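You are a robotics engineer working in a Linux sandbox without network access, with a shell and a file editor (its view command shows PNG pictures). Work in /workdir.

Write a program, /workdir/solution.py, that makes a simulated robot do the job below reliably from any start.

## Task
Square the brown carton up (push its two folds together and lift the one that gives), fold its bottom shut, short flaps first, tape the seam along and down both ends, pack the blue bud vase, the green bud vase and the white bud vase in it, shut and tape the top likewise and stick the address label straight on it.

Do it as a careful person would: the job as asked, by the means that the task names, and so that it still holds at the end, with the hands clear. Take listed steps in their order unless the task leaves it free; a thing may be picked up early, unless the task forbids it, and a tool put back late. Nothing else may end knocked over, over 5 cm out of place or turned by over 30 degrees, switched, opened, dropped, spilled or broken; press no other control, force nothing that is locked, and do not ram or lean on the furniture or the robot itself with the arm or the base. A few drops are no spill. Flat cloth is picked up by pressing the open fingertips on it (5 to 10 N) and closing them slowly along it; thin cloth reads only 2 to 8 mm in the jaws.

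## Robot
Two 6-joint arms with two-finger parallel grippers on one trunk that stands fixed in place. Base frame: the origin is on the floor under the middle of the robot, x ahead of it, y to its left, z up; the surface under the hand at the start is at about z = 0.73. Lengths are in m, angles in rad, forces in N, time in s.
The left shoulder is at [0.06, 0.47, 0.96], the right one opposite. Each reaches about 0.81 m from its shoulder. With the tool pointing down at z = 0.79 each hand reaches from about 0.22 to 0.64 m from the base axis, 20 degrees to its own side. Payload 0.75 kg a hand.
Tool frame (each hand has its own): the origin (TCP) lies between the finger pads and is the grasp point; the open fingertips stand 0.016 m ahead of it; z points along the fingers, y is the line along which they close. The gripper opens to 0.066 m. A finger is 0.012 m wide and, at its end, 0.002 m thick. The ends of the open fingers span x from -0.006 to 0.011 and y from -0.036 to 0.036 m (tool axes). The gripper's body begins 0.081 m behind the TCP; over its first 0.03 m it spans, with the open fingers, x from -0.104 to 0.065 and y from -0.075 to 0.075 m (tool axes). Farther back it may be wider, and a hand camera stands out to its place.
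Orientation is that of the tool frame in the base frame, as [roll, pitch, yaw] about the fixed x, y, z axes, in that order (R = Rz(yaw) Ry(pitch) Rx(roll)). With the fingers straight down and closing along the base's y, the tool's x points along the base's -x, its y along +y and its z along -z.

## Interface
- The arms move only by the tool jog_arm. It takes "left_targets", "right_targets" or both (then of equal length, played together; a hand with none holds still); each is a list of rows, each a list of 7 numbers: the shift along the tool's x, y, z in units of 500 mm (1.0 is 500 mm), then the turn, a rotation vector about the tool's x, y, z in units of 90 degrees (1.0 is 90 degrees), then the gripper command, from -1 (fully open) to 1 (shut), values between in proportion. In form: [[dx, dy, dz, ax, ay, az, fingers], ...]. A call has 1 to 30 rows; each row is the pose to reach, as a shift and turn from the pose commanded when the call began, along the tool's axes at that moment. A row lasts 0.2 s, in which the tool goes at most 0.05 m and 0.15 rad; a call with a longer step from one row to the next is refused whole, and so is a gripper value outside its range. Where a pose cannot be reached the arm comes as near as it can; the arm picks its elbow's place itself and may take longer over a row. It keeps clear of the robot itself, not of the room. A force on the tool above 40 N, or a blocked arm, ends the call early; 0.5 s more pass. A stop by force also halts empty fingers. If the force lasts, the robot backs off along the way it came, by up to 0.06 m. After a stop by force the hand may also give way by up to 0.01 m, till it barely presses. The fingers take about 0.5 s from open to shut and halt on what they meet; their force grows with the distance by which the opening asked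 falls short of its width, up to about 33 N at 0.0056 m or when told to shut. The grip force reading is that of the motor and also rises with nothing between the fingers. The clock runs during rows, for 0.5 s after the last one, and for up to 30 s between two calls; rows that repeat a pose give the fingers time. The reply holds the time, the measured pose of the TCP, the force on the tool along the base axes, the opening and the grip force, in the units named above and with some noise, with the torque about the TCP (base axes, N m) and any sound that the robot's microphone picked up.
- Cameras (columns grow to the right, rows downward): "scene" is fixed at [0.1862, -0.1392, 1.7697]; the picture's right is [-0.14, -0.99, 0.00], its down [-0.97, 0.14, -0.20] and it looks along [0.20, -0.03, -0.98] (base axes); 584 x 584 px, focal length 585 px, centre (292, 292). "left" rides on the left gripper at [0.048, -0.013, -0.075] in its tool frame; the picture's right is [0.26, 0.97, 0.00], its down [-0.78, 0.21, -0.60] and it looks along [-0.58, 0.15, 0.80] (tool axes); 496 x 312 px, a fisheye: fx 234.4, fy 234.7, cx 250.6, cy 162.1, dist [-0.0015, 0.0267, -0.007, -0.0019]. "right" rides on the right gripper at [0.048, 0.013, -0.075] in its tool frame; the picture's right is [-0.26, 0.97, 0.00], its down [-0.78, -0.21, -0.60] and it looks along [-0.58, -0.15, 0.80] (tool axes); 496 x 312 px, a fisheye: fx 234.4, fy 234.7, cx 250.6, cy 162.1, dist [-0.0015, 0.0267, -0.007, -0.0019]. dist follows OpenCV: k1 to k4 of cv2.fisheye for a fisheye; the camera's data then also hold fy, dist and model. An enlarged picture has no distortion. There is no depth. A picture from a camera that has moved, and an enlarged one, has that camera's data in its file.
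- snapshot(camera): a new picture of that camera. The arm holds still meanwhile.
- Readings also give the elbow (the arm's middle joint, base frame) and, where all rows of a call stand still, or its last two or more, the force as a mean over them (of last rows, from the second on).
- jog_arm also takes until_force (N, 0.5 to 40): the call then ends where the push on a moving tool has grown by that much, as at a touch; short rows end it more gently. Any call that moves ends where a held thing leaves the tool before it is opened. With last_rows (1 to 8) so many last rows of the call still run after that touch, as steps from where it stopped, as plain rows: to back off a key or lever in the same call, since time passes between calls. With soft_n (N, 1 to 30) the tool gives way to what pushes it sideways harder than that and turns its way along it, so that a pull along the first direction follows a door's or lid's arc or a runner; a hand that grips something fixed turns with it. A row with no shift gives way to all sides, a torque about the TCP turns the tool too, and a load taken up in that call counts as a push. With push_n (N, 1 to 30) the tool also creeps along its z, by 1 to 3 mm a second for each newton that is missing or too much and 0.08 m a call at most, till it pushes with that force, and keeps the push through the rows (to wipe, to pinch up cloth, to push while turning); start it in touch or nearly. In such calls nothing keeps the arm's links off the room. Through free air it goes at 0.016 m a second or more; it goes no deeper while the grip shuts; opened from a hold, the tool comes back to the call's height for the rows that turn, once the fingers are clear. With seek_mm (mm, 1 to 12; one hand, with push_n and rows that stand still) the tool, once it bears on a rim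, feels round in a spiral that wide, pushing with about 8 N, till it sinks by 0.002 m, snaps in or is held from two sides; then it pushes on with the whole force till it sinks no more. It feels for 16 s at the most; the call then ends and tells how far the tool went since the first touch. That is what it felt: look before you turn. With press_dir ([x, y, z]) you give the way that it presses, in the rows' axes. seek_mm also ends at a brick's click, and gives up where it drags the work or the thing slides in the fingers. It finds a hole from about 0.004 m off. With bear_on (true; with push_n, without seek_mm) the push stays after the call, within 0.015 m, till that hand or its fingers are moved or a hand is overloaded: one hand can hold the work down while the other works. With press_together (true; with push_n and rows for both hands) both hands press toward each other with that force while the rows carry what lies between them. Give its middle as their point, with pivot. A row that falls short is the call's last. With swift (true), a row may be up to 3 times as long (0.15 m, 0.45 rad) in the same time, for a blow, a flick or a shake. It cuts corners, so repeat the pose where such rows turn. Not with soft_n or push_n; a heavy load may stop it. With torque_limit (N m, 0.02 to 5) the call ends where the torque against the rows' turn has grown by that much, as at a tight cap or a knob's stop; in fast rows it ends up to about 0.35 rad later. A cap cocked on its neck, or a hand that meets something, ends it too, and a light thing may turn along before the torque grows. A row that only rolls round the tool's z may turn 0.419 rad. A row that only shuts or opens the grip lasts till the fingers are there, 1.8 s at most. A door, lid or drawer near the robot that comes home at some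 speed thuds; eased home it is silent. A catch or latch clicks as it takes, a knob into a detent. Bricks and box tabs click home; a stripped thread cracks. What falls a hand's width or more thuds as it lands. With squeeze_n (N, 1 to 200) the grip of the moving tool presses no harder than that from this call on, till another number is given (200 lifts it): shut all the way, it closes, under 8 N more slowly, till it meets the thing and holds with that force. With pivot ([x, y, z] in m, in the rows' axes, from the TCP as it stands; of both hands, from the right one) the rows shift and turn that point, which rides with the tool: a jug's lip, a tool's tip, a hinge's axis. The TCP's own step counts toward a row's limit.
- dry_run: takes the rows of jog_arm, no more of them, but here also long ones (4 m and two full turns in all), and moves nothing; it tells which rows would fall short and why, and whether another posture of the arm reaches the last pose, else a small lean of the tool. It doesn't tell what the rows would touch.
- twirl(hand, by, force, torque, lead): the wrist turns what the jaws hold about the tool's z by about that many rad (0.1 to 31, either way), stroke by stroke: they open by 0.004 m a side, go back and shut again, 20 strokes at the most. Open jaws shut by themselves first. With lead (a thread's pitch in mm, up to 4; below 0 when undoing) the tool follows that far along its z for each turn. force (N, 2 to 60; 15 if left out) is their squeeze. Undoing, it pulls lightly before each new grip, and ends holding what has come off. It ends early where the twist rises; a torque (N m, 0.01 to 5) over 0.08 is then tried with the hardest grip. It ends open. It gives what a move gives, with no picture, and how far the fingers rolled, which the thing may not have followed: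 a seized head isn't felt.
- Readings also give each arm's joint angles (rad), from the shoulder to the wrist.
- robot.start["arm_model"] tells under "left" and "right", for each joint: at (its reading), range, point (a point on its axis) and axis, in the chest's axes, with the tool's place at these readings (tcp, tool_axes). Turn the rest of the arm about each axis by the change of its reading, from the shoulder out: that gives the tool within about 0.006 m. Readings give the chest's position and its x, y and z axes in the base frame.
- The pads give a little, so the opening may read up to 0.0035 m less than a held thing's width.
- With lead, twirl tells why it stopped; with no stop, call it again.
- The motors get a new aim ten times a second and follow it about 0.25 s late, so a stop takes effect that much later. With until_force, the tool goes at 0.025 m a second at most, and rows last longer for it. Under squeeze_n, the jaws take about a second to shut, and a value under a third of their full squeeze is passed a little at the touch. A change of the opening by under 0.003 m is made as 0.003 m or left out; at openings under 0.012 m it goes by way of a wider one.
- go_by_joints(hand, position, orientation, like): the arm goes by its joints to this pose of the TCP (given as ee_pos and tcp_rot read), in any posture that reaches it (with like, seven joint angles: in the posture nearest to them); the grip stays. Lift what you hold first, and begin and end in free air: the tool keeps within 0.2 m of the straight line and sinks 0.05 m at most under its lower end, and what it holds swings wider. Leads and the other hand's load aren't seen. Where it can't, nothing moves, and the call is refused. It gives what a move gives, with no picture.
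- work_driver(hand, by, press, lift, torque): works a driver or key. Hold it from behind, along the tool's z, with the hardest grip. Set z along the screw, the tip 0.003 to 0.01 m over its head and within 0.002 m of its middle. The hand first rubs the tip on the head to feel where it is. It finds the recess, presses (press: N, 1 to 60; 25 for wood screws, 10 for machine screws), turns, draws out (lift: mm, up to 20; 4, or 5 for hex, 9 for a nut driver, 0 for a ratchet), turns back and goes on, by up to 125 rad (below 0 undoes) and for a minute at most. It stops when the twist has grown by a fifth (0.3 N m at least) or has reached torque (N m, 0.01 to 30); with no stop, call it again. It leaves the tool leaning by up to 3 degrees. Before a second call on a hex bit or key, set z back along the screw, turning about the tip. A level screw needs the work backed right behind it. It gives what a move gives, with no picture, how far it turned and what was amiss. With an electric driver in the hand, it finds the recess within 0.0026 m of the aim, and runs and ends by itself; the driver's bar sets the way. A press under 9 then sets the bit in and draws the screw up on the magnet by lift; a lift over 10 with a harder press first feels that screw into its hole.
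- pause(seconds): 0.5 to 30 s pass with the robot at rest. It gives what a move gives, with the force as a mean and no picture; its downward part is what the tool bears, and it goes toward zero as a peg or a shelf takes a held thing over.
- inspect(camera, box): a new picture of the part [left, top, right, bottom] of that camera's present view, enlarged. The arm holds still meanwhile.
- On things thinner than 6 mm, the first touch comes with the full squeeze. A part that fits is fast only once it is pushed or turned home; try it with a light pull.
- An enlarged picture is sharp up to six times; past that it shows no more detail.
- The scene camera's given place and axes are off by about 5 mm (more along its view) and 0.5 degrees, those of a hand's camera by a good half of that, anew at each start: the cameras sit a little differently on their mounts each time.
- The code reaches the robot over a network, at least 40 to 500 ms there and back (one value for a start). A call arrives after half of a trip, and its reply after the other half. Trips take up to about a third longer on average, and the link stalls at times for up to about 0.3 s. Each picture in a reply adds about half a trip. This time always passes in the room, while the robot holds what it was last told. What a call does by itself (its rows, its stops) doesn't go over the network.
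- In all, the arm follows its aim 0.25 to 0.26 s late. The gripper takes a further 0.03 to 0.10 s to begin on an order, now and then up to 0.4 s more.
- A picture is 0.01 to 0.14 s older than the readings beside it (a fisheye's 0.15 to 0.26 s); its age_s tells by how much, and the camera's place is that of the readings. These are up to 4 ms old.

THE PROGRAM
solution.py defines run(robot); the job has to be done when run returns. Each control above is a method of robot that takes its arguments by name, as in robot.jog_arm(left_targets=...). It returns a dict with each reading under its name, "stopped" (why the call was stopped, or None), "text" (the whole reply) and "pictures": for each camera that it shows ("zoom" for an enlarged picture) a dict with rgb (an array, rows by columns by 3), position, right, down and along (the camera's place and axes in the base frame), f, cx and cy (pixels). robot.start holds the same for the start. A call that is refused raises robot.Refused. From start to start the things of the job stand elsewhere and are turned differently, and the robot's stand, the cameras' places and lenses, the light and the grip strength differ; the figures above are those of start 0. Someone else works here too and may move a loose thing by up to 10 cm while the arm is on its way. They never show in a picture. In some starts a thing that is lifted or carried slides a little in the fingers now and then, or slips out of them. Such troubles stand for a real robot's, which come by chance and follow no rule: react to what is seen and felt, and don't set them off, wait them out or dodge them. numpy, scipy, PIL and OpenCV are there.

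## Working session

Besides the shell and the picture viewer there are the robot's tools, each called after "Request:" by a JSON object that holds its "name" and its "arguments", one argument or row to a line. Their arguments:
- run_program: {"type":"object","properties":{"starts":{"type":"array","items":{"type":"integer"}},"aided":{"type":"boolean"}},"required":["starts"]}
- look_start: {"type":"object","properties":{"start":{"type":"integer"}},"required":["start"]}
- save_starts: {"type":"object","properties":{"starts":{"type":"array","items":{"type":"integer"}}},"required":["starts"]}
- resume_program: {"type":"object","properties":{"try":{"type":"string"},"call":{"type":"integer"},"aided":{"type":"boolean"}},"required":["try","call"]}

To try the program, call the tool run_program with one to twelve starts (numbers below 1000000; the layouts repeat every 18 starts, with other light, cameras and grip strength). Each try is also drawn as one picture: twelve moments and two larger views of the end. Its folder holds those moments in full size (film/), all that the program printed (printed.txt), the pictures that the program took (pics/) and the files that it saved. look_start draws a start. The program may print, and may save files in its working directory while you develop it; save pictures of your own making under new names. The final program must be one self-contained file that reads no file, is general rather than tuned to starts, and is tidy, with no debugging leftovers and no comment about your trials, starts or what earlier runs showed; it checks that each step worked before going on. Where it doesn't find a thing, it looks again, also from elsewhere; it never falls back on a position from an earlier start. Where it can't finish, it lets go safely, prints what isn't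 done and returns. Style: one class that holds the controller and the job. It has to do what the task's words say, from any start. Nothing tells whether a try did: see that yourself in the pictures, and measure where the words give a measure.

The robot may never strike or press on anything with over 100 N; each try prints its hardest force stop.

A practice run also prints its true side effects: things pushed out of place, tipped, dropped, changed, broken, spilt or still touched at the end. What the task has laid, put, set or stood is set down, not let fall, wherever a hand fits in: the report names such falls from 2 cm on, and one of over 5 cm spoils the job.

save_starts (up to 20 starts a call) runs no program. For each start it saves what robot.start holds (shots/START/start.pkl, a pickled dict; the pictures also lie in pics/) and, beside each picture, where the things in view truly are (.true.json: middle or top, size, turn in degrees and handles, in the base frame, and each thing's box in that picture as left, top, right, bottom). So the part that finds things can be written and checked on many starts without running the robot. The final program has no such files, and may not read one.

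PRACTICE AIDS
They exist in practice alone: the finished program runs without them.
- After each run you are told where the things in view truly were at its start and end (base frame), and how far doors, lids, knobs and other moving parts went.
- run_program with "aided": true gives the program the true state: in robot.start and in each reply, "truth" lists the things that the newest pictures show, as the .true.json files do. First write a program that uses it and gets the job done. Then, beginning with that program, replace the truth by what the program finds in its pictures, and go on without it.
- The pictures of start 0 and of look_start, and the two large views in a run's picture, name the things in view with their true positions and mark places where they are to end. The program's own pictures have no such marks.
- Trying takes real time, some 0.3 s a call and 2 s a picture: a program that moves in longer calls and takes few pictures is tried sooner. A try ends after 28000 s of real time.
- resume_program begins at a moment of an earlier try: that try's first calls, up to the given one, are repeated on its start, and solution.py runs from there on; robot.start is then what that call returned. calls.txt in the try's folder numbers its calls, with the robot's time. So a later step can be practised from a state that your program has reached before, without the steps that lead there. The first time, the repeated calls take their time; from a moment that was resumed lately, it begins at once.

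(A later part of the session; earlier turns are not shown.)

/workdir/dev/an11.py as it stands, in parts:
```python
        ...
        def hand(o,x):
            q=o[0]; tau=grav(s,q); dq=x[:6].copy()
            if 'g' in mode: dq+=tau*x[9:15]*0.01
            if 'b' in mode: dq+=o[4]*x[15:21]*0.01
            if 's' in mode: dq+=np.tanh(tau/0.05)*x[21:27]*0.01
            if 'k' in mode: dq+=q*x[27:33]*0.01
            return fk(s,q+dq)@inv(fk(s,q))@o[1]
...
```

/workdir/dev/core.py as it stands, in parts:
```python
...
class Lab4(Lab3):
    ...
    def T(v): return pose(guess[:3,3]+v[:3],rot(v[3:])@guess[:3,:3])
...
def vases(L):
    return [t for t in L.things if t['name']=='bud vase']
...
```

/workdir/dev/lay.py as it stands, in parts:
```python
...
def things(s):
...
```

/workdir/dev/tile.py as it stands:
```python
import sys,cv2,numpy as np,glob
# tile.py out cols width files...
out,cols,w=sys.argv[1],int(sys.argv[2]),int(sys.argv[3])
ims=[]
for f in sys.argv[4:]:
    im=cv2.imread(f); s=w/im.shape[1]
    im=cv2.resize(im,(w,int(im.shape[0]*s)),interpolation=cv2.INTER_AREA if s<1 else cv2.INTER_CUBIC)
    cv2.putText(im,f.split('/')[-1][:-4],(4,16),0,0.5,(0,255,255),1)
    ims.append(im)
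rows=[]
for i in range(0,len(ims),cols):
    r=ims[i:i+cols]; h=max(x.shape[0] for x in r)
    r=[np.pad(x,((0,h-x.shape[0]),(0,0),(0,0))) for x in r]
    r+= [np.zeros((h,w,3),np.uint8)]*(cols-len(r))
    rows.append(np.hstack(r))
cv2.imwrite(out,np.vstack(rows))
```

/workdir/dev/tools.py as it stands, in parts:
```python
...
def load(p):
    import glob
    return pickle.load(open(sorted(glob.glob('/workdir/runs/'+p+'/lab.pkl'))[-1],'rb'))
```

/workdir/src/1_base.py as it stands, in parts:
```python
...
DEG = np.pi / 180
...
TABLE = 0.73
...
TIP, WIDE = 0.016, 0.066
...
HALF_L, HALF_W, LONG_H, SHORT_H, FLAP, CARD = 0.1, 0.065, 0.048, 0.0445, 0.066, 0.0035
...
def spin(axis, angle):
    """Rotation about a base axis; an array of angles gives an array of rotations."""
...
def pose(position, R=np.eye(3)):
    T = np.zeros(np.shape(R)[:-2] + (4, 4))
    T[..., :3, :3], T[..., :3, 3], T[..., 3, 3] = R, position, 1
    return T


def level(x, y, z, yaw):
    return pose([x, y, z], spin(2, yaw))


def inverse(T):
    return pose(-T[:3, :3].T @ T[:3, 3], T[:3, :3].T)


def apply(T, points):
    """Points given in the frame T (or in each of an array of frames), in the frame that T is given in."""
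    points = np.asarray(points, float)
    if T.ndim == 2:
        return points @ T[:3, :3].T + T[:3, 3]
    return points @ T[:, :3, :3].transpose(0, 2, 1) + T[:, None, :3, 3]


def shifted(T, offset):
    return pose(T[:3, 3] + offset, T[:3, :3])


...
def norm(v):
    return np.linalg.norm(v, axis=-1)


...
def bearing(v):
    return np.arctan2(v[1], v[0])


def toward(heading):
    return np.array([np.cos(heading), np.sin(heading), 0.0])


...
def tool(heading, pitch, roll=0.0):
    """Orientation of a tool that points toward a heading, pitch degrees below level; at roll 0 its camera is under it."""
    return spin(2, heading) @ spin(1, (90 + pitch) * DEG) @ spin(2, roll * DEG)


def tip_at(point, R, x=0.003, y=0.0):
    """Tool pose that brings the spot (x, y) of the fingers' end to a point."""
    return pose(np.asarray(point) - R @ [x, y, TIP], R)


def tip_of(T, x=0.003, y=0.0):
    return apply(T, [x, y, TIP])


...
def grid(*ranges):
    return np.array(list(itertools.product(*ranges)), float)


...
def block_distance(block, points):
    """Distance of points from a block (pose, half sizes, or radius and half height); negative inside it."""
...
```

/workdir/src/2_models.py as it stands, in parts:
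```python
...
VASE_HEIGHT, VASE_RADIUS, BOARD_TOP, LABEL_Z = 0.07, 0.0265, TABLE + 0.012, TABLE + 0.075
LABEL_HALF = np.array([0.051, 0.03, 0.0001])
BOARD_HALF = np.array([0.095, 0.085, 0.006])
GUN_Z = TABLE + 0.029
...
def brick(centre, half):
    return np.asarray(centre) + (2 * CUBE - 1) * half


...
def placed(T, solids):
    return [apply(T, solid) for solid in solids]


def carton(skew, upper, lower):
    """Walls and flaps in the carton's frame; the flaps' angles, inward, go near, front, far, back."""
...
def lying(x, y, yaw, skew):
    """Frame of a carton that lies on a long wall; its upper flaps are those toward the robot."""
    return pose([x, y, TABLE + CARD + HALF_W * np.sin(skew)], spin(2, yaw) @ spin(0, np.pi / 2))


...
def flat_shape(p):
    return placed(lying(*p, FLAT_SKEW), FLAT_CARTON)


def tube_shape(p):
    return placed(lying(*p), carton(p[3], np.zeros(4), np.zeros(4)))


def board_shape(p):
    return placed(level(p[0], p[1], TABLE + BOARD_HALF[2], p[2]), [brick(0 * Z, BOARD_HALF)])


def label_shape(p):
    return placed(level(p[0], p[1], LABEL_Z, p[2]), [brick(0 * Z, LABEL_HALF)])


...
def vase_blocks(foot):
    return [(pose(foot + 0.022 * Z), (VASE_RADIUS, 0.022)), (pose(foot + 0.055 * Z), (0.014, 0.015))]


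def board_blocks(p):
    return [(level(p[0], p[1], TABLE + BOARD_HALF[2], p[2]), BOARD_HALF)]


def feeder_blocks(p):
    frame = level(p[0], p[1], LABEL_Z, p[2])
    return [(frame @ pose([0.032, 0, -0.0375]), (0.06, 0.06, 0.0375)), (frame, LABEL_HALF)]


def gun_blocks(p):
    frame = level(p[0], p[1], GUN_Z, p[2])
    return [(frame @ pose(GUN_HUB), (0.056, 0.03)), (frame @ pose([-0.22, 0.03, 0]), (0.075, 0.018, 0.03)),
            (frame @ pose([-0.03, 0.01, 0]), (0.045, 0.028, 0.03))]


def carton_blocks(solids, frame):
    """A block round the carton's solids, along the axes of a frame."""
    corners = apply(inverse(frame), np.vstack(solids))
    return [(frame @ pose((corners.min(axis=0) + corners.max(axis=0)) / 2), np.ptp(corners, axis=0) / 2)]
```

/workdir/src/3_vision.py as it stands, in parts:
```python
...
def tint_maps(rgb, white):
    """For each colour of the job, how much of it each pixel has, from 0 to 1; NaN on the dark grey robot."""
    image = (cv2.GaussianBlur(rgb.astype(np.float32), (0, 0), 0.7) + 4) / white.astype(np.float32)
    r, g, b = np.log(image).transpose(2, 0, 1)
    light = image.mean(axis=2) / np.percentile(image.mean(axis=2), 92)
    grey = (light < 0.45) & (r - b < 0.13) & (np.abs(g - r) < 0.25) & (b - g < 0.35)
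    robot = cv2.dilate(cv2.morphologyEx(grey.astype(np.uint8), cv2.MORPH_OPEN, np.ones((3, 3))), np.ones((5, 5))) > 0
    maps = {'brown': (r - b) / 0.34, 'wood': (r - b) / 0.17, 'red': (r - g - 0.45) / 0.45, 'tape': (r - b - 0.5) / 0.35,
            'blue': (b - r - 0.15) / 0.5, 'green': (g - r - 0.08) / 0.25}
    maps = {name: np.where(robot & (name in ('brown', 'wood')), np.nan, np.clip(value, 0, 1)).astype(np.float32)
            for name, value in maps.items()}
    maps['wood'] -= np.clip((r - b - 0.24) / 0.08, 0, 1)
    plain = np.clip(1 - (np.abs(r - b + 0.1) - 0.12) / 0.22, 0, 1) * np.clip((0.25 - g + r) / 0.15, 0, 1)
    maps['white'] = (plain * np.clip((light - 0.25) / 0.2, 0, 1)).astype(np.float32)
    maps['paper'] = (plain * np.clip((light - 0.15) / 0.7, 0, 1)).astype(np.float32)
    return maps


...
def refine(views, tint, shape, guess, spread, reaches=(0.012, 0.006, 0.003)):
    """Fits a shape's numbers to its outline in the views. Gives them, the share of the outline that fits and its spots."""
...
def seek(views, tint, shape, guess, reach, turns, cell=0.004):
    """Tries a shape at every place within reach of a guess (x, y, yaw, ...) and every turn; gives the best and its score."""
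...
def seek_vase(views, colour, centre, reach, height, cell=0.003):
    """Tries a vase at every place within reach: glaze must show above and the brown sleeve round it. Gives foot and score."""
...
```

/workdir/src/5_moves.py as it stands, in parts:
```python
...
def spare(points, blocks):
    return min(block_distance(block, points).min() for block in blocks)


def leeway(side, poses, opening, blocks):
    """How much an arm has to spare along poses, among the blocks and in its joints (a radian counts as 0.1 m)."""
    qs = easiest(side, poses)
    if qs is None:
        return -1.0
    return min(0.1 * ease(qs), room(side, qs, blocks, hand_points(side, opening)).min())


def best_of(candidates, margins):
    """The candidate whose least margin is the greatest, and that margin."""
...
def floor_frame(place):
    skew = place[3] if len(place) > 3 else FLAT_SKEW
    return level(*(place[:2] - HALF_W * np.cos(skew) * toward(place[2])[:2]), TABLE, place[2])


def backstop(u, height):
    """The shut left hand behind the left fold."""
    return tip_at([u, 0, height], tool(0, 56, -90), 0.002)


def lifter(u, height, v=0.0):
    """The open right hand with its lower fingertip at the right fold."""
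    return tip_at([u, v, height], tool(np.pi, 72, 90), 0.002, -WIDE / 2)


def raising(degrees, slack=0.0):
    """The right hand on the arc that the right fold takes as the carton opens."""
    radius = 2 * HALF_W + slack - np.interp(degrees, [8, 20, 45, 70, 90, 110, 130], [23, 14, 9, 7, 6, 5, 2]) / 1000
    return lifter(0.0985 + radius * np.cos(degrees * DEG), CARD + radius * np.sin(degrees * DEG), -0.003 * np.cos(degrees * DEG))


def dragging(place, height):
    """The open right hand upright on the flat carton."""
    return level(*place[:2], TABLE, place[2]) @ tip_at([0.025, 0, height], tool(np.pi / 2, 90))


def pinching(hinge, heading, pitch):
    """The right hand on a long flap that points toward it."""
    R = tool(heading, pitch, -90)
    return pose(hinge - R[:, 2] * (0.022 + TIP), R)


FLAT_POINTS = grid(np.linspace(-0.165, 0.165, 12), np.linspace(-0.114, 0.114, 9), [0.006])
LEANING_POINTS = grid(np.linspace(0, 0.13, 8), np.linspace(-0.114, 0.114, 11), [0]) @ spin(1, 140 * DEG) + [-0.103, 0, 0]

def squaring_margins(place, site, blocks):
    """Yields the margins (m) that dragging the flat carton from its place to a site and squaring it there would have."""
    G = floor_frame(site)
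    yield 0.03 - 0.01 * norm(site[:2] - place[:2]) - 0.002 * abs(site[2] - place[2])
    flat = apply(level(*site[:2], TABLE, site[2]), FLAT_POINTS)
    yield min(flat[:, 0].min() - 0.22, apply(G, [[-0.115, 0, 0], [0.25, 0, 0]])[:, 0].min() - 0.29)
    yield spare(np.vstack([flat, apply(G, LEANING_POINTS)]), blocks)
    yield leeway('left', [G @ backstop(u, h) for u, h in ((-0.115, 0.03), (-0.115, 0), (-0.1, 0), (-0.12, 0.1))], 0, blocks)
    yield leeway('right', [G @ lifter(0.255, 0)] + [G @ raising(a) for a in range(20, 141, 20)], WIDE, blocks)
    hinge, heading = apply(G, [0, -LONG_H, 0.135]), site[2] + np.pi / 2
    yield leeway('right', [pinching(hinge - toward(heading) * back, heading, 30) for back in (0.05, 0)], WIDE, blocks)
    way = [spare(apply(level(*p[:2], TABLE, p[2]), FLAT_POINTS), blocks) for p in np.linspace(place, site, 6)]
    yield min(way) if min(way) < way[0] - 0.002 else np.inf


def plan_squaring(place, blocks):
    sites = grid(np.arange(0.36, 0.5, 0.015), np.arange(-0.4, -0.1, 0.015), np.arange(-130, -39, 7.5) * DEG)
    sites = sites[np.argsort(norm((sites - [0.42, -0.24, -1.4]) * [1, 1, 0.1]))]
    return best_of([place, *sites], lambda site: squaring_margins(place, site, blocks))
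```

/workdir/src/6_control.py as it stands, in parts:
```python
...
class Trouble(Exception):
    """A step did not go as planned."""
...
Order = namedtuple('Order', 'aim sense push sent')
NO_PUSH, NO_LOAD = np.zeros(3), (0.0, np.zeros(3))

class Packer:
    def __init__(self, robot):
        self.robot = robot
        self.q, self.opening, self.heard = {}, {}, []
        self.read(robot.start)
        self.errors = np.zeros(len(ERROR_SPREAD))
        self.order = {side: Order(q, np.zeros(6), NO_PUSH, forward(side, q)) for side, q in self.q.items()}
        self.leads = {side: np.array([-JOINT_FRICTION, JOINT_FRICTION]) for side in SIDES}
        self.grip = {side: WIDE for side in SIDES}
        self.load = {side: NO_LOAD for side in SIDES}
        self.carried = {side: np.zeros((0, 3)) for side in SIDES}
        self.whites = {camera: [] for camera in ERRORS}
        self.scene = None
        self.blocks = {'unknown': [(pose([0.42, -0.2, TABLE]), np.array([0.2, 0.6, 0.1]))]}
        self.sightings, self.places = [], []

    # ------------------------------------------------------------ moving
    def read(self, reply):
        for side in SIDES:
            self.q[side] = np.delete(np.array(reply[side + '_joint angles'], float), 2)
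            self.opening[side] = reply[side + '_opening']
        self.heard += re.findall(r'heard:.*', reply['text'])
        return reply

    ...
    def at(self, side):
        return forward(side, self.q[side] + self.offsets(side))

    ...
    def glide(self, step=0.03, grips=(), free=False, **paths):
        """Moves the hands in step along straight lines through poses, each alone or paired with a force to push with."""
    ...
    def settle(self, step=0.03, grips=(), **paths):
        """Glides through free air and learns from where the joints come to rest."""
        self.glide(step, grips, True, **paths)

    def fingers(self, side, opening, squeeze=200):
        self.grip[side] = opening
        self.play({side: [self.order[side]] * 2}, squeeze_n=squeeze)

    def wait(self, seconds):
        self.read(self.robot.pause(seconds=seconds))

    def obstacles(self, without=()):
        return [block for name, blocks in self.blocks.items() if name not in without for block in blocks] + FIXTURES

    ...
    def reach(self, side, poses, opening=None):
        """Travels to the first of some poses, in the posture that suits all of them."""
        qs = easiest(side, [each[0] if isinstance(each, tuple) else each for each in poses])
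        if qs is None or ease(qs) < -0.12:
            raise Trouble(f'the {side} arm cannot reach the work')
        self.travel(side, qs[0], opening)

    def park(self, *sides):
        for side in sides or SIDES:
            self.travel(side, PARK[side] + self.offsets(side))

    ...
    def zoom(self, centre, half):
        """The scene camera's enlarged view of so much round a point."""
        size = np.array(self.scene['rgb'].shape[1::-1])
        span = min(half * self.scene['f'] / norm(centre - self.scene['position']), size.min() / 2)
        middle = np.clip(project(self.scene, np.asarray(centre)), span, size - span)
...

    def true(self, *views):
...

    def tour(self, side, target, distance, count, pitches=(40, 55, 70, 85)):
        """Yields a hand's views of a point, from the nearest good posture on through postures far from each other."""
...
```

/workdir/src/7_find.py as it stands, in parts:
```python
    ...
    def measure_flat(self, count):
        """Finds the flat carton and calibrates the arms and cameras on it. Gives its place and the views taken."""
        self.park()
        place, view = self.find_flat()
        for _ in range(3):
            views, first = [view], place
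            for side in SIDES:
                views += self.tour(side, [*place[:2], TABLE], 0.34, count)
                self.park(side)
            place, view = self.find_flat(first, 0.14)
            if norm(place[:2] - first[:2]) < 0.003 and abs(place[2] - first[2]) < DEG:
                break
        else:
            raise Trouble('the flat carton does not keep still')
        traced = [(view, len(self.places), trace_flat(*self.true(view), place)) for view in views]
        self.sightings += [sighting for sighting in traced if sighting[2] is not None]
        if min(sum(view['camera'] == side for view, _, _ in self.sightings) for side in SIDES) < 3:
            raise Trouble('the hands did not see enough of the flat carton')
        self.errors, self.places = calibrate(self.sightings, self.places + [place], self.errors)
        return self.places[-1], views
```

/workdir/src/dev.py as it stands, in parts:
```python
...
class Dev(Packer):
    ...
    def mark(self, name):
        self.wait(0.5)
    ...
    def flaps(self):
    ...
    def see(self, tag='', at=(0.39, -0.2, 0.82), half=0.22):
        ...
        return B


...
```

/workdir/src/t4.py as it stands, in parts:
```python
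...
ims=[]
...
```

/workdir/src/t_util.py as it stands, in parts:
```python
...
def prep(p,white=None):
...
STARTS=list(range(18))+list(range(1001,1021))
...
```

```bash
cd /workdir/src; python3 - <<'EOF'
s=open('2_models.py').read()
s=s.replace('''def label_shape(p):''','''def feeder_shape(p):
    return placed(level(p[0], p[1], (TABLE + LABEL_Z) / 2, p[2]), [brick(0 * Z, FEEDER_HALF)])


def label_shape(p):''')
s=s.replace("BOARD_HALF = np.array([0.095, 0.085, 0.006])","BOARD_HALF, FEEDER_HALF = np.array([0.095, 0.085, 0.006]), np.array([0.06, 0.06, 0.0375])")
s=s.replace("(frame @ pose([0.032, 0, -0.0375]), (0.06, 0.06, 0.0375))","(frame @ pose([0.032, 0, -FEEDER_HALF[2]]), FEEDER_HALF)")
s=s.replace('''def board_shape(p):''','''def standing(p, upright):
    """Frame of a carton (x, y, yaw) that stands on its shut bottom, or else on the edges of its open top flaps."""
    return level(p[0], p[1], TABLE + LONG_H + (CARD / 2 if upright else FLAP), p[2])


def box_shape(p, upright):
    """A standing carton: x, y, yaw, skew and the angles of its four upper flaps."""
    return placed(standing(p, upright), carton(p[3], p[4:8], np.full(4, np.pi / 2 * upright)))


def board_shape(p):''')
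open('2_models.py','w').write(s)
s=open('3_vision.py').read()
s=s.replace("""    maps['paper'] =""","""    maps['navy'] = (np.clip((b - r - 0.1) / 0.12, 0, 1) * np.clip((0.6 - light) / 0.2, 0, 1)).astype(np.float32)
    maps['paper'] =""")
open('3_vision.py','w').write(s)
s=open('5_moves.py').read()
s=s.replace('''def backstop(u, height):
    """The shut left hand behind the left fold."""
    return tip_at([u, 0, height], tool(0, 56, -90), 0.002)
''','''def backstop(roll, u, height):
    """The shut left hand behind the left fold."""
    return tip_at([u, 0, height], tool(0, 56, roll), 0.002)


def backstop_leeway(G, roll, blocks):
    return leeway('left', [G @ backstop(roll, *spot) for spot in ((-0.115, 0.03), (-0.115, 0), (-0.1, 0), (-0.12, 0.1))], 0, blocks)
''')
s=s.replace("""    yield leeway('left', [G @ backstop(u, h) for u, h in ((-0.115, 0.03), (-0.115, 0), (-0.1, 0), (-0.12, 0.1))], 0, blocks)
""","""    yield max(backstop_leeway(G, roll, blocks) for roll in (-90, 90))
""")
s=s.replace("@ spin(1, 140 * DEG) + [-0.103, 0, 0]","@ spin(1, 136 * DEG) + [-0.103, 0, 0]")
s=s.replace("""    yield min(flat[:, 0].min() - 0.22, apply(G, [[-0.115, 0, 0], [0.25, 0, 0]])[:, 0].min() - 0.29)""","""    yield min(flat[:, 0].min() - 0.2, apply(G, [[-0.115, 0, 0], [0.25, 0, 0]])[:, 0].min() - 0.28)""")
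i=s.index('def plan_squaring')
s=s[:i]+'''def best_site(ranges, favourite, margins):
    """The site (x, y, yaw) with the best margins, on a grid and then on a finer one round its best."""
    sites = grid(*ranges)
    site, _ = best_of(sites[np.argsort(norm((sites - favourite) * [1, 1, 0.1]))], margins)
    return best_of(site + grid(*[np.array([0, -1, 1, -2, 2]) * (values[1] - values[0]) / 3 for values in ranges]), margins)


def plan_squaring(place, blocks):
    ranges = np.arange(0.34, 0.48, 0.018), np.arange(-0.36, -0.15, 0.018), np.arange(-105, -49, 9) * DEG
    return best_site(ranges, [0.39, -0.28, -1.35], lambda site: squaring_margins(place, site, blocks))


'''
open('5_moves.py','w').write(s)
EOF
cat >> 7_find.py <<'EOF'
    def search(self, what, side, centre, distance, fit):
        """Looks at a region with the scene camera and with a hand from one place after another, till the fit succeeds."""
        views = [self.zoom(centre, 0.25)]
        for view in self.tour(side, centre, distance, 4, (60, 72, 85)):
            views.append(view)
            found = fit(self.true(*views))
            if found is not None:
                return found
        raise Trouble(what + ' was not found')

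    def ground(self, points):
        """Height of what a vase would stand on at these points."""
        over_board = block_distance(board_blocks(self.board)[0], points * [1, 1, 0] + BOARD_TOP * Z) < 0.001
        return np.where(over_board, BOARD_TOP, TABLE)

    def fit_vase(self, views, colour, centre, reach):
        foot, score = seek_vase(views, colour, centre, reach, self.ground)
        foot, share, _ = refine(views, colour, vase_shape, foot, [0.01, 0.01, 0.0003], (0.006, 0.003))
        return foot if score > 0.45 and share > 0.25 else None

    def note_vase(self, colour, foot):
        self.vases[colour], self.blocks[colour] = foot, vase_blocks(foot)

    def find_vases(self, colours):
        """Finds the board and the vases that are still to be packed."""
        def fit(views):
            board, score = seek(views, 'wood', board_shape, [0.38, 0.08, 0], 0.22, np.arange(0, 180, 5) * DEG)
            self.board, share, _ = refine(views, 'wood', board_shape, board, [0.02, 0.02, 0.1])
            feet = [self.fit_vase(views, colour, np.array([*board[:2], BOARD_TOP]), 0.2) for colour in colours]
            return feet if score > 0.2 and share > 0.4 and all(foot is not None for foot in feet) else None

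        for colour, foot in zip(colours, self.search('a vase', 'left', [0.38, 0.08, BOARD_TOP], 0.32, fit)):
            self.note_vase(colour, foot)
        self.blocks['board'] = board_blocks(self.board)

    def find_label(self):
        def fit(views):
            feeder, _ = seek(views, 'navy', feeder_shape, [0.55, 0.05, 0], 0.25, np.arange(-45, 45, 6) * DEG, 0.005)
            label, score = seek(views, 'paper', label_shape, feeder * [1, 1, 0], 0.045, np.arange(-60, 61, 4) * DEG, 0.003)
            label, share, _ = refine(views, 'paper', label_shape, label, [0.02, 0.02, 0.1], (0.006, 0.003))
            return label if score > 0.18 and share > 0.4 else None

        guess = (0.53, 0.06) if self.label is None else self.label[:2]
        self.label = self.search('the label', 'left', [*guess, LABEL_Z], 0.28, fit)
        self.blocks['feeder'] = feeder_blocks(self.label)

    def find_gun(self):
        def fit(views):
            gun, score = seek(views, 'red', gun_shape, [0.56, -0.62, 0], 0.22, np.arange(-60, 61, 4) * DEG)
            gun, share, hits = refine(views, 'red', gun_shape, gun, [0.02, 0.02, 0.1])
            return gun if score > 0.2 and share > 0.55 and hits > 40 else None

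        self.gun = self.search('the tape gun', 'right', [0.42, -0.58, GUN_Z], 0.36, fit)
        self.blocks['gun'] = gun_blocks(self.gun)

    def note_carton(self, solids, place):
        self.blocks['carton'] = carton_blocks(solids, level(*place[:2], TABLE, place[2]))

    def find_tube(self, guess):
        """Place and skew of the opened carton as it lies, from the scene camera and the right hand."""
        views = [self.zoom([*guess[:2], 0.8], 0.24), *self.tour('right', [*guess[:2], 0.79], 0.36, 2, (35, 50))]
        fits = []
        for skew in np.array([90, 65, 40, 15, 2]) * DEG:
            start = [*(guess[:2] + HALF_W * np.cos(skew) * toward(guess[2])[:2]), guess[2], skew]
            start, _ = seek(self.true(views[0]), 'brown', tube_shape, start, 0.06, np.arange(-20, 21, 4) * DEG, 0.005)
            fits.append(refine(self.true(*views), 'brown', tube_shape, start, [0.02, 0.02, 0.1, 0.3], (0.02, 0.012, 0.006, 0.003)))
            if fits[-1][1] > 0.7:
                break
        tube, share, _ = max(fits, key=lambda fit: fit[1])
        if share < 0.4:
            raise Trouble('the carton was not found after squaring')
        self.note_carton(tube_shape(tube), tube)
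        return tube

EOF
cat > 8_stages.py <<'EOF'
    # ------------------------------------------------------------ squaring the carton

    def survey(self):
        self.flat = self.measure_flat(6)
        self.find_vases(COLOURS)
        self.find_label()
        self.park('left')
        self.find_gun()
        self.note_carton(flat_shape(self.flat), self.flat)
        self.blocks.pop('unknown', None)

    def make_room(self):
        """Where the vases crowd the carton, slides their board a little to the left."""
        sides = [(toward(self.board[2] + k * np.pi / 2), BOARD_HALF[k % 2]) for k in range(4)]
        way, half = max(sides, key=lambda side: side[0][1])
        stand = self.obstacles(('carton', 'board', *COLOURS))
        slid = [(shifted(T, way * BOARD_SLIDE), size) for name in ('board', *COLOURS) for T, size in self.blocks[name]]
        margin = plan_squaring(self.flat, self.obstacles(['carton']))[1]
        if margin > 0.018 or spare(board_shape(self.board)[0] + way * BOARD_SLIDE, stand) < 0.005:
            return
        if plan_squaring(self.flat, stand + slid)[1] < margin + 0.003:
            return

        def pusher(travel, height):
            return tip_at([*self.board[:2], TABLE + height] + way * (travel - half), tool(bearing(way), 58), -0.001)

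        self.reach('right', [pusher(-0.02, 0.08), pusher(BOARD_SLIDE, 0)], WIDE)
        self.settle(0.015, right=pusher(-0.015, 0.03))
        self.settle(0.01, right=pusher(-0.01, 0.009))
        self.glide(0.005, right=[pusher(0, 0.009), (pusher(BOARD_SLIDE, 0.009), 2 * way)])
        self.glide(0.01, right=[pusher(BOARD_SLIDE - 0.01, 0.012), pusher(0, 0.1)])
        self.park('right')
        self.find_vases(COLOURS)
        self.park('left')

    def flat_is_at(self, place):
        view = self.true(self.zoom([*place[:2], TABLE], 0.24))
        now, share, _ = refine(view, 'brown', flat_shape, place, [0.02, 0.02, 0.1], (0.02, 0.01, 0.004))
        return share > 0.5 and norm(now[:2] - place[:2]) < 0.005 and abs(now[2] - place[2]) < 2 * DEG

    def drag_flat(self):
        """Slides the flat carton to where both hands have room to square it."""
        for _ in range(4):
            blocks = self.obstacles(['carton'])
            site, margin = plan_squaring(self.flat, blocks)
            if min(squaring_margins(self.flat, self.flat, blocks)) > min(margin - 0.004, 0.02):
                return
            self.reach('right', [dragging(self.flat, 0.07), dragging(site, 0)], WIDE)
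            self.settle(0.015, right=dragging(self.flat, 0.035))
            if self.flat_is_at(self.flat):
                self.settle(0.01, right=dragging(self.flat, 0.02))
                self.glide(0.004, right=[dragging(self.flat, 0.0095), (dragging(self.flat, 0.0095), -6 * Z)])
                self.glide(0.008, right=[(dragging(p, 0.0095), -6 * Z) for p in np.linspace(self.flat, site, 12)])
                self.glide(0.01, right=[dragging(site, 0.0095), dragging(site, 0.06)])
            self.blocks['carton'] += carton_blocks(flat_shape(site), level(*site[:2], TABLE, site[2]))
            self.flat = self.measure_flat(3)
            self.note_carton(flat_shape(self.flat), self.flat)
        raise Trouble('the flat carton could not be brought within reach')

    def open_carton(self):
        """Pushes the two folds together, lifts the right one and bends the carton past square, since it springs back."""
        G, blocks = floor_frame(self.flat), self.obstacles(['carton'])
        roll = max((-90, 90), key=lambda each: backstop_leeway(G, each, blocks))
        left, right = G, G

        def hands(stop, lift):
            return dict(left=left @ backstop(roll, *stop), right=right @ lifter(*lift))

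        self.reach('left', [G @ backstop(roll, -0.112, 0.1), G @ backstop(roll, -0.1, 0)], 0)
        self.reach('right', [G @ lifter(0.242, 0.1), G @ lifter(0.242, 0)] + [G @ raising(a) for a in range(20, 141, 20)], WIDE)
        self.settle(0.015, **hands((-0.112, 0.04), (0.242, 0.04)))
        if not self.flat_is_at(self.flat):
            raise Trouble('the flat carton has been moved')
        self.settle(0.015, **hands((-0.112, 0.015), (0.242, 0.015)))
        self.glide(0.005, **hands((-0.112, -0.004), (0.242, -0.004)))
        left = level(*G[:2, 3], tip_of(self.at('left'), 0.002)[2], self.flat[2])
        right = level(*G[:2, 3], tip_of(self.at('right'), 0.002, -WIDE / 2)[2], self.flat[2])
        self.note('table', left[2, 3], right[2, 3])
        self.settle(0.01, **hands((-0.115, 0.03), (0.255, 0.03)))
        self.settle(0.005, **hands((-0.113, 0.015), (0.25, 0.02)))
        self.settle(0.004, **hands((-0.109, 0.0035), (0.24, 0.0105)))
        self.glide(0.004, **hands((-0.101, 0.0015), (0.226, 0.0085)))
        self.note('touch', apply(inverse(left), tip_of(self.at('left'), 0.002)), apply(inverse(right), tip_of(self.at('right'), 0.002, -WIDE / 2)))
        self.glide(0.004, right=[right @ lifter(0.222, 0.0205), right @ lifter(0.205, 0.0215, -0.005)])
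        self.note('push', apply(inverse(left), tip_of(self.at('left'), 0.002)), apply(inverse(right), tip_of(self.at('right'), 0.002, -WIDE / 2)))
        self.glide(0.01, right=[right @ raising(a) for a in np.linspace(15, 80, 10)])
        self.glide(0.02, left=[left @ backstop(roll, -0.12, 0.03), left @ backstop(roll, -0.14, 0.11), left @ backstop(roll, -0.25, 0.17)])
        self.glide(0.01, right=[right @ raising(a) for a in np.linspace(86, 140, 10)])
        self.wait(12)
        self.glide(0.01, right=[right @ raising(a) for a in np.linspace(134, 85, 8)] + [right @ raising(85, 0.05)])
        guess = np.array([*G[:2, 3], self.flat[2], np.pi / 2])
        self.note_carton(tube_shape(guess), guess)
        self.park('left')
        self.tube = self.find_tube(guess)

    def stand_carton(self, site):
        """Takes the lying carton by its upper bottom flap and stands it on its top flaps."""
        hinge = apply(lying(*self.tube), [HALF_W * np.cos(self.tube[3]), HALF_W * np.sin(self.tube[3]) + CARD / 2, LONG_H])
        heading, turned = self.tube[2] + np.pi / 2, site[2] - np.pi / 2
        back, end = 0.05 * toward(heading), apply(standing(site, False), [0, -HALF_W - CARD / 2, LONG_H - 0.0005])
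        way = [pinching([*hinge[:2], 0.965], heading, 70), pinching([*end[:2], 0.965], turned, 97), pinching(end, turned, 95)]
        self.reach('right', [pinching(hinge - back + 0.06 * Z, heading, 30), pinching(hinge, heading, 30)] + way, WIDE)
        self.settle(right=pinching(hinge - back - 0.008 * Z, heading, 30))
        self.glide(0.012, right=[pinching(hinge - 0.008 * Z, heading, 30), pinching(hinge, heading, 30)])
        self.fingers('right', 0)
        self.note('pinch', self.opening['right'])
        self.glide(0.02, right=way)
        self.fingers('right', 0.033)
        self.glide(right=pinching(end + 0.09 * Z, turned, 85))
        self.box = np.array([*site, np.pi / 2, 0, 0, 0, 0])
        self.note_carton(box_shape(self.box, False), site)

    def note(self, *what):
        print('  ', *what)

EOF
python3 - <<'EOF'
s=open('/workdir/src/7_find.py').read()
s=s.replace('''Gives its place and the views taken."""''','''Gives its place."""''').replace("return self.places[-1], views","return self.places[-1]")
open('/workdir/src/7_find.py','w').write(s)
s=open('/workdir/src/6_control.py').read()
s=s.replace("        self.sightings, self.places = [], []\n","        self.sightings, self.places, self.vases = [], [], {}\n        self.flat = self.tube = self.box = self.board = self.label = self.gun = None\n")
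s=s.replace("NO_PUSH, NO_LOAD =","COLOURS = ('blue', 'green', 'white')\nBOARD_SLIDE = 0.042\nNO_PUSH, NO_LOAD =")
open('/workdir/src/6_control.py','w').write(s)
EOF
cat > x/square.py <<'EOF'
def experiment(J):
    J.tag='survey'; J.survey(); K=J.robot.known
    print('label',J.label,K['address label']['centre'],'gun',J.gun,J.vases)
    J.make_room(); print('board',J.board,K['vase board']['centre'],K['vase board']['yaw'])
    J.drag_flat(); print('flat',J.flat,np.array(list(squaring_margins(J.flat,J.flat,J.obstacles(['carton']))))); J.mark('dragged')
    J.tag='tube'; J.open_carton(); print('tube',J.tube[:2],J.tube[2:]/DEG); J.see('tube',[*J.tube[:2],0.8]); J.mark('square')
    J.stand_carton(np.array([0.39,-0.21,150*DEG])); J.park(); J.see('stood'); J.mark('stood')
EOF
./mk.sh x/square.py; cat > t7.py <<'EOF'
from t4 import *
for s in STARTS:
    v=prep(pickle.load(open(f'../shots/{s}/start.pkl','rb'))['pictures']['scene']); T=things(s); t=T['address label']; views=[v]
    feeder, s0 = seek(views, 'navy', feeder_shape, [0.55, 0.05, 0], 0.25, np.arange(-45, 45, 6) * DEG, 0.005)
    l, sc = seek(views, 'paper', label_shape, feeder * [1, 1, 0], 0.045, np.arange(-60, 61, 4) * DEG, 0.003); print(s,int(norm(l[:2]-t['centre'][:2])*1e3),round(l[2]/DEG-t['yaw']-90),round(s0,2),round(sc,2),end='; ')
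EOF
python3 t7.py
```

```text
0 6 0 0.41 0.51; 1 17 1 0.33 0.43; 2 7 2 0.34 0.41; 3 6 0 0.43 0.51; 4 5 -1 0.51 0.48; 5 7 1 0.39 0.46; 6 14 -2 0.42 0.29; 7 4 0 0.34 0.55; 8 2 -1 0.43 0.49; 9 5 0 0.45 0.46; 10 14 0 0.39 0.17; 11 68 -18 0.26 0.07; 12 17 2 0.35 0.48; 13 2 2 0.29 0.52; 14 21 1 0.33 0.67; 15 5 -2 0.41 0.48; 16 5 2 0.38 0.48; 17 5 -2 0.37 0.51; 1001 17 2 0.32 0.27; 1002 17 2 0.36 0.59; 1003 4 2 0.37 0.4; 1004 7 1 0.28 0.6; 1005 2 2 0.4 0.52; 1006 5 -2 0.38 0.45; 1007 12 2 0.37 0.52; 1008 3 0 0.38 0.47; 1009 9 5 0.35 0.4; 1010 4 -2 0.37 0.46; 1011 10 0 0.43 0.45; 1012 12 3 0.32 0.65; 1013 3 1 0.42 0.48; 1014 1 2 0.32 0.56; 1015 29 4 0.36 0.46; 1016 5 -1 0.43 0.53; 1017 14 -4 0.23 0.35; 1018 8 0 0.38 0.49; 1019 8 -2 0.44 0.53; 1020 18 2 0.35 0.53; 
```

Request:
{"name": "run_program", "arguments": {
  "starts": [8,3],
  "aided": true
}}

```text
start 8: the program ran to its end; ended at 201 s after 133 calls; force stops 0; side effects: none; picture: runs/069_start8/film.png
truly, at the start (base frame, m): brown carton middle [0.401, -0.127, 0.732], turned -82.0 degrees; bud vase middle [0.348, 0.215, 0.777], turned 75.0 degrees; brown carton inside top [0.359, -0.133, 0.798], turned -82.0 degrees; bud vase middle [0.331, 0.12, 0.777], turned 75.0 degrees; bud vase middle [0.42, 0.15, 0.777], turned 75.0 degrees; address label middle [0.538, 0.106, 0.805], turned -89.0 degrees; brown carton left wall middle [0.396, -0.092, 0.738], turned to 2.0 degrees (shut 90.0, open 0.0); brown carton front bottom flap middle [0.321, -0.138, 0.732], turned to 0.0 degrees (shut 90.0, open 0.0); brown carton left bottom flap middle [0.319, -0.103, 0.738], turned to 0.0 degrees (shut 90.0, open 0.0); brown carton back wall middle [0.42, -0.255, 0.74], turned to 178.0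 degrees (shut 90.0, open 0.0); brown carton back bottom flap middle [0.339, -0.267, 0.74], turned to 0.0 degrees (shut 90.0, open 0.0); brown carton left top flap middle [0.473, -0.081, 0.738], turned to 0.0 degrees (shut 90.0, open 0.0); brown carton front top flap middle [0.482, -0.115, 0.732], turned to 0.0 degrees (shut 90.0, open 0.0); vase board middle [0.377, 0.157, 0.736], turned -105.0 degrees; brown carton back top flap middle [0.5, -0.244, 0.74], turned to 0.0 degrees (shut 90.0, open 0.0); label feeder middle [0.57, 0.106, 0.767], turned -89.0 degrees
truly, at the end (base frame, m): brown carton middle [0.351, -0.261, 0.844], turned -30.0 degrees; bud vase middle [0.348, 0.215, 0.777], turned 75.0 degrees; brown carton inside top [0.385, -0.203, 0.886], turned -30.0 degrees; bud vase middle [0.331, 0.12, 0.777], turned 75.0 degrees; bud vase middle [0.42, 0.15, 0.777], turned 75.0 degrees; address label middle [0.538, 0.106, 0.805], turned -89.0 degrees; brown carton left bottom flap middle [0.304, -0.156, 0.921], turned to -0.0 degrees (shut 90.0, open 0.0); brown carton front bottom flap middle [0.351, -0.261, 0.925], turned to 0.1 degrees (shut 90.0, open 0.0); brown carton left wall middle [0.304, -0.156, 0.844], turned to 82.7 degrees (shut 90.0, open 0.0); brown carton left top flap middle [0.304, -0.156, 0.767], turned to -0.0 degrees (shut 90.0, open 0.0); brown carton back bottom flap middle [0.434, -0.152, 0.925], turned to -4.8 degrees (shut 90.0, open 0.0); brown carton front top flap middle [0.352, -0.26, 0.763], turned to 1.3 degrees (shut 90.0, open 0.0); brown carton right bottom flap middle [0.48, -0.259, 0.921], turned to -0.0 degrees (shut 90.0, open 0.0); brown carton back wall middle [0.432, -0.154, 0.844], turned to 97.3 degrees (shut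 90.0, open 0.0); brown carton right wall middle [0.48, -0.259, 0.844], turned to 82.7 degrees (shut 90.0, open 0.0); vase board middle [0.377, 0.157, 0.736], turned -105.0 degrees
truly, parts that move: brown carton left wall turns from 90 (shut) to 0 (open) degrees: 2 at the start, 2 to 135 on the way, 82.7 at the end; brown carton front bottom flap turns from 90 (shut) to 0 (open) degrees: 0 at the start, 0 to 0.1 on the way, 0.1 at the end; brown carton left bottom flap turns from 90 (shut) to 0 (open) degrees: 0 at the start, 0 to 0 on the way, -0 at the end; brown carton back wall turns from 90 (shut) to 0 (open) degrees: 178 at the start, 45 to 178 on the way, 97.3 at the end; brown carton back bottom flap turns from 90 (shut) to 0 (open) degrees: 0 at the start, -21.5 to 0 on the way, -4.8 at the end; brown carton left top flap turns from 90 (shut) to 0 (open) degrees: 0 at the start, 0 to 0 on the way, -0 at the end; brown carton front top flap turns from 90 (shut) to 0 (open) degrees: 0 at the start, 0 to 1.3 on the way, 1.3 at the end; brown carton back top flap turns from 90 (shut) to 0 (open) degrees: 0 at the start, 0 to 1 on the way, 1 at the end
label [0.535 0.105 0.006] [0.538, 0.106, 0.805] gun [ 0.568 -0.527  0.189] {'blue': array([0.345, 0.215, 0.742]), 'green': array([0.326, 0.119, 0.742]), 'white': array([0.417, 0.152, 0.742])}
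board [0.374 0.157 1.297] [0.377, 0.157, 0.736] -105.0
   refused go_by_joints it found no way there; nothing moved
flat [ 0.348 -0.241 -1.574] [0.03  0.033 0.027 0.019 0.02  0.047   inf]
MARK dragged call 94 t 121.9
   table 0.7287587690023407 0.7306941856763746
   touch [-0.102 -0.    -0.   ] [0.227 0.001 0.009]
   push [-0.104  0.004  0.001] [0.222 0.003 0.021]
tube [ 0.351 -0.178] [-90.431  86.584]
 [180] tube: bbf=0 btf=0 bw=94 fbf=0 lbf=-0 lw=86 rbf=-0 rtf=-0 rw=86 box [ 0.356 -0.179  0.799] yaw -90.7 z [ 1.   -0.01  0.  ]
MARK square call 121 t 181.0
   pinch 0.0032
 [199] stood: bbf=-5 bw=97 fbf=0 ftf=1 lbf=-0 ltf=-0 lw=83 rbf=-0 rw=83 box [ 0.391 -0.208  0.844] yaw -32.4 z [-0.01 -0.   -1.  ]
MARK stood call 132 t 200.6
end 200.6 calls 132 real 99

start 3: the program ran to its end; ended at 213 s after 140 calls; force stops 0; side effects: none; picture: runs/069_start3/film.png
truly, at the start (base frame, m): bud vase middle [0.38, 0.05, 0.777], turned 71.0 degrees; brown carton inside top [0.447, -0.244, 0.798], turned -109.0 degrees; bud vase middle [0.356, -0.044, 0.777], turned 71.0 degrees; bud vase middle [0.447, -0.019, 0.777], turned 71.0 degrees; address label middle [0.59, 0.017, 0.805], turned -110.0 degrees; brown carton back bottom flap middle [0.368, -0.354, 0.74], turned to 0.0 degrees (shut 90.0, open 0.0); brown carton back wall middle [0.445, -0.38, 0.74], turned to 178.0 degrees (shut 90.0, open 0.0); brown carton front bottom flap middle [0.41, -0.231, 0.732], turned to 0.0 degrees (shut 90.0, open 0.0); brown carton left bottom flap middle [0.425, -0.199, 0.738], turned to 0.0 degrees (shut 90.0, open 0.0); brown carton left wall middle [0.498, -0.224, 0.738], turned to 2.0 degrees (shut 90.0, open 0.0); brown carton back top flap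 middle [0.522, -0.407, 0.74], turned to 0.0 degrees (shut 90.0, open 0.0); brown carton front top flap middle [0.564, -0.284, 0.732], turned to 0.0 degrees (shut 90.0, open 0.0); brown carton left top flap middle [0.571, -0.249, 0.738], turned to 0.0 degrees (shut 90.0, open 0.0); vase board middle [0.405, -0.01, 0.736], turned -109.0 degrees; red tape gun middle [0.47, -0.57, 0.759], turned -10.0 degrees
truly, at the end (base frame, m): brown carton middle [0.34, -0.192, 0.738], turned -76.0 degrees; bud vase middle [0.393, 0.086, 0.777], turned 71.0 degrees; brown carton inside top [0.301, -0.206, 0.804], turned -76.0 degrees; bud vase middle [0.369, -0.007, 0.777], turned 71.0 degrees; bud vase middle [0.46, 0.017, 0.777], turned 71.0 degrees; address label middle [0.59, 0.017, 0.805], turned -110.0 degrees; brown carton back bottom flap middle [0.291, -0.328, 0.792], turned to -0.0 degrees (shut 90.0, open 0.0); brown carton right bottom flap middle [0.305, -0.366, 0.757], turned to 0.0 degrees (shut 90.0, open 0.0); brown carton back wall middle [0.37, -0.308, 0.792], turned to 153.9 degrees (shut 90.0, open 0.0); brown carton front bottom flap middle [0.262, -0.212, 0.738], turned to 0.2 degrees (shut 90.0, open 0.0); brown carton left bottom flap middle [0.255, -0.171, 0.772], turned to 0.0 degrees (shut 90.0, open 0.0); brown carton back top flap middle [0.449, -0.288, 0.792], turned to -0.0 degrees (shut 90.0, open 0.0); brown carton left wall middle [0.33, -0.152, 0.772], turned to 26.1 degrees (shut 90.0, open 0.0); brown carton front top flap middle [0.419, -0.172, 0.738], turned to 0.8 degrees (shut 90.0, open 0.0); brown carton left top flap middle [0.405, -0.133, 0.772], turned to 0.0 degrees (shut 90.0, open 0.0); red tape gun middle [0.47, -0.57, 0.759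], turned -10.0 degrees
truly, parts that move: brown carton back bottom flap turns from 90 (shut) to 0 (open) degrees: 0 at the start, 0 to 0 on the way, -0 at the end; brown carton back wall turns from 90 (shut) to 0 (open) degrees: 178 at the start, 100.3 to 178 on the way, 153.9 at the end; brown carton front bottom flap turns from 90 (shut) to 0 (open) degrees: 0 at the start, 0 to 0.2 on the way, 0.2 at the end; brown carton left bottom flap turns from 90 (shut) to 0 (open) degrees: 0 at the start, 0 to 0 on the way, 0 at the end; brown carton left wall turns from 90 (shut) to 0 (open) degrees: 2 at the start, 2 to 79.7 on the way, 26.1 at the end; brown carton back top flap turns from 90 (shut) to 0 (open) degrees: 0 at the start, 0 to 0 on the way, -0 at the end; brown carton front top flap turns from 90 (shut) to 0 (open) degrees: 0 at the start, 0 to 0.8 on the way, 0.8 at the end; brown carton left top flap turns from 90 (shut) to 0 (open) degrees: 0 at the start, 0 to 0 on the way, 0 at the end
label [ 0.595  0.014 -0.349] [0.59, 0.017, 0.805] gun [ 0.609 -0.643 -0.144] {'blue': array([0.385, 0.046, 0.742]), 'green': array([ 0.361, -0.047,  0.742]), 'white': array([ 0.451, -0.024,  0.742])}
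board [0.424 0.024 1.235] [0.418, 0.027, 0.736] -109.0
flat [ 0.369 -0.303 -1.331] [0.03  0.019 0.012 0.011 0.013 0.03    inf]
MARK dragged call 105 t 145.4
   table 0.7298650347737624 0.7310423807797931
   touch [-0.102  0.     0.   ] [0.228 0.    0.009]
   push [-0.101  0.001  0.   ] [ 0.225 -0.     0.027]
tube [ 0.361 -0.251] [-75.868  23.196]
 [203] tube: bbf=-0 btf=-0 bw=154 fbf=0 ftf=1 lbf=0 ltf=0 lw=26 rbf=0 box [ 0.354 -0.247  0.756] yaw -78.2 z [ 0.96  0.25 -0.09]
MARK square call 132 t 205.5
   refused go_by_joints it found no way there; nothing moved
   refused go_by_joints it found no way there; nothing moved
   refused go_by_joints it found no way there; nothing moved
   refused go_by_joints it found no way there; nothing moved
nge, heading, 30)] + way, WIDE)
    ~~~~~~~~~~^^^^^^^^^^^^^^^^^^^^^^^^^^^^^^^^^^^^^^^^^^^^^^^^^^^^^^^^^^^^^^^^^^^^^^^^^^^^^^^^^^^^^^^^^^^^^^^^^^^^^
  File "solution.py", line 918, in reach
    self.travel(side, qs[0], opening)
    ~~~~~~~~~~~^^^^^^^^^^^^^^^^^^^^^^
  File "solution.py", line 911, in travel
    self.swing(side, station)
    ~~~~~~~~~~^^^^^^^^^^^^^^^
  File "solution.py", line 899, in swing
    self.swing(side, stop, halvings - 1)
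    ~~~~~~~~~~^^^^^^^^^^^^^^^^^^^^^^^^^^
  File "solution.py", line 899, in swing
    self.swing(side, stop, halvings - 1)
    ~~~~~~~~~~^^^^^^^^^^^^^^^^^^^^^^^^^^
  File "solution.py", line 899, in swing
    self.swing(side, stop, halvings - 1)
    ~~~~~~~~~~^^^^^^^^^^^^^^^^^^^^^^^^^^
  File "solution.py", line 897, in swing
    raise Trouble(f'the {side} arm cannot change its posture')
<run_path>.Trouble: the right arm cannot change its posture

end 212.4 calls 136 real 100
```

```bash
cd /workdir; cut -c1-200 runs/029_start8/printed.txt | head -14; cut -c1-200 runs/025_start8/printed.txt | tail -22; python3 dev/tile.py view/a.png 4 380 $(ls runs/069_start3/film/*.png | tail -6 | head -4) $(ls runs/069_start8/film/*.png | tail -6| head -4)
```

```text
[47.4] : brown carton [0.403, -0.122, 0.732] yaw -82.0 tilt 0; bbf=0 btf=0 bw=89.3 ftf=0.1 lbf=-0 ltf=-0 lw=90.7 rbf=0 rtf=0 rw=90.7
    box [ 0.403 -0.121  0.799] x [ 0.14 -0.99  0.  ] z [ 0.99  0.14 -0.  ]
  above l [0.363 0.122 0.874] e[-1  2  4] F[ 4 -2 -2] r [ 0.29  -0.141  0.96 ] e[ 2 -1  4] F[ 2 14 -5]
  behind l [0.364 0.122 0.875] e[-1  2  5] F[ 3 -3 -2] r [ 0.288 -0.14   0.87 ] e[0 1 1] F[0 4 5]
  in l [0.364 0.122 0.875] e[-1  2  5] F[ 3 -2 -3] r [ 0.336 -0.131  0.877] e[-1  2  1] F[-2 -2 -8]
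{'left': 0.0, 'right': 0.0032}
  down l [0.364 0.122 0.876] e[-1  1  6] F[ 3 -2 -2] r [ 0.441 -0.143  0.924] e[ 4 -1 11] F[17 14  9]
[61.8] : brown carton [0.37, -0.257, 0.844] yaw -30.0 tilt 90; bbf=-4.6 btf=0 bw=92.7 fbf=0.1 lbf=-0 lw=87.3 rbf=0 rtf=0 rw=87.3
    box [ 0.407 -0.2    0.844] x [ 0.86 -0.51  0.  ] z [ 0.  0. -1.]
[64.5] : brown carton [0.37, -0.257, 0.844] yaw -30.0 tilt 90; bbf=-4.7 btf=0 bw=92.7 fbf=0.1 lbf=-0 lw=87.3 rbf=0 rw=87.3
    box [ 0.406 -0.201  0.844] x [ 0.86 -0.51  0.  ] z [ 0. -0. -1.]
MARK stood 65.7
Traceback (most recent call last):
[28.3] : brown carton [0.406, -0.121, 0.732] yaw -81.0 tilt 0; bbf=0 btf=0 bw=45 fbf=0.1 ftf=0.1 lw=135 rbf=-0 rtf=-0 rw=135
[46.2] : brown carton [0.403, -0.122, 0.732] yaw -82.0 tilt 0; bbf=0 btf=0 bw=89.3 lbf=-0 ltf=-0 lw=90.7 rbf=0 rtf=0 rw=90.7
MARK square 47.4
[49.9] : brown carton [0.403, -0.122, 0.732] yaw -82.0 tilt 0; bbf=0 btf=0 bw=89.3 fbf=0.1 lbf=-0 ltf=-0 lw=90.7 red tape gun [0.424, -0.506, 0.759] yaw 9.0 tilt 0;
{'name': 'brown carton', 'centre': [0.403, -0.122, 0.732], 'size': [0.2, 0.096, 0.004], 'yaw': -82.0, 'tilt': 0, 'foot_top_z': [0.73, 0.733]}
{'name': 'bud vase', 'centre': [0.348, 0.215, 0.777], 'size': [0.053, 0.053, 0.07], 'yaw': 75.0, 'tilt': 0, 'foot_top_z': [0.742, 0.812]}
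{'name': 'brown carton inside', 'top': [0.362, -0.128, 0.798], 'size': [0.188, 0.118], 'yaw': -82.0}
{'name': 'bud vase', 'centre': [0.331, 0.12, 0.777], 'size': [0.053, 0.053, 0.07], 'yaw': 75.0, 'tilt': 0, 'foot_top_z': [0.742, 0.812]}
{'name': 'bud vase', 'centre': [0.42, 0.15, 0.777], 'size': [0.053, 0.053, 0.07], 'yaw': 75.0, 'tilt': 0, 'foot_top_z': [0.742, 0.812]}
{'name': 'address label', 'centre': [0.538, 0.106, 0.805], 'size': [0.06, 0.102, 0.0], 'yaw': -89.0, 'tilt': 0, 'foot_top_z': [0.804, 0.806]}
{'name': 'vase board', 'centre': [0.377, 0.157, 0.736], 'size': [0.19, 0.17, 0.012], 'yaw': -105.0, 'tilt': 0, 'foot_top_z': [0.73, 0.742]}
{'name': 'brown carton left wall', 'centre': [0.389, -0.02, 0.799], 'moves': 'turns', 'axis': [-0.99, -0.14, 0.0], 'pivot': [0.389, -0.021, 0.864], 'now': 90.7, 'shut_open': [90.0, 0.0]}
{'name': 'brown carton left bottom flap', 'centre': [0.312, -0.032, 0.799], 'handles': [[0.288, -0.035, 0.819]], 'moves': 'turns', 'axis': [0.0, 0.01, 1.0], 'pivot': [0.345, -0.027, 0.799], 'now': -0.
{'name': 'brown carton left top flap', 'centre': [0.465, -0.009, 0.799], 'handles': [[0.49, -0.006, 0.799]], 'moves': 'turns', 'axis': [0.0, -0.01, -1.0], 'pivot': [0.433, -0.014, 0.799], 'now': -0.0,
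{'name': 'label feeder', 'centre': [0.57, 0.106, 0.767], 'size': [0.12, 0.118, 0.075], 'yaw': -89.0, 'tilt': 0, 'foot_top_z': [0.73, 0.805]}
{'name': 'brown carton back wall', 'centre': [0.403, -0.12, 0.865], 'moves': 'turns', 'axis': [-0.99, -0.14, 0.0], 'pivot': [0.418, -0.219, 0.863], 'now': 89.3, 'shut_open': [90.0, 0.0]}
{'name': 'red tape gun', 'centre': [0.424, -0.506, 0.759], 'size': [0.307, 0.125, 0.058], 'yaw': 9.0, 'tilt': 0, 'foot_top_z': [0.73, 0.788], 'handles': [[0.335, -0.538, 0.759]]}
{'name': 'brown carton back bottom flap', 'centre': [0.323, -0.132, 0.865], 'handles': [[0.303, -0.168, 0.865]], 'moves': 'turns', 'axis': [0.14, -0.99, 0.0], 'pivot': [0.356, -0.127, 0.865], 'now': 0
{'name': 'brown carton back top flap', 'centre': [0.484, -0.109, 0.865], 'handles': [[0.508, -0.105, 0.865]], 'moves': 'turns', 'axis': [-0.14, 0.99, 0.0], 'pivot': [0.451, -0.114, 0.865], 'now': 0.0,
{'name': 'brown carton front bottom flap', 'centre': [0.323, -0.134, 0.732], 'handles': [[0.294, -0.105, 0.732]], 'moves': 'turns', 'axis': [-0.14, 0.99, 0.0], 'pivot': [0.356, -0.129, 0.732], 'now': 
```

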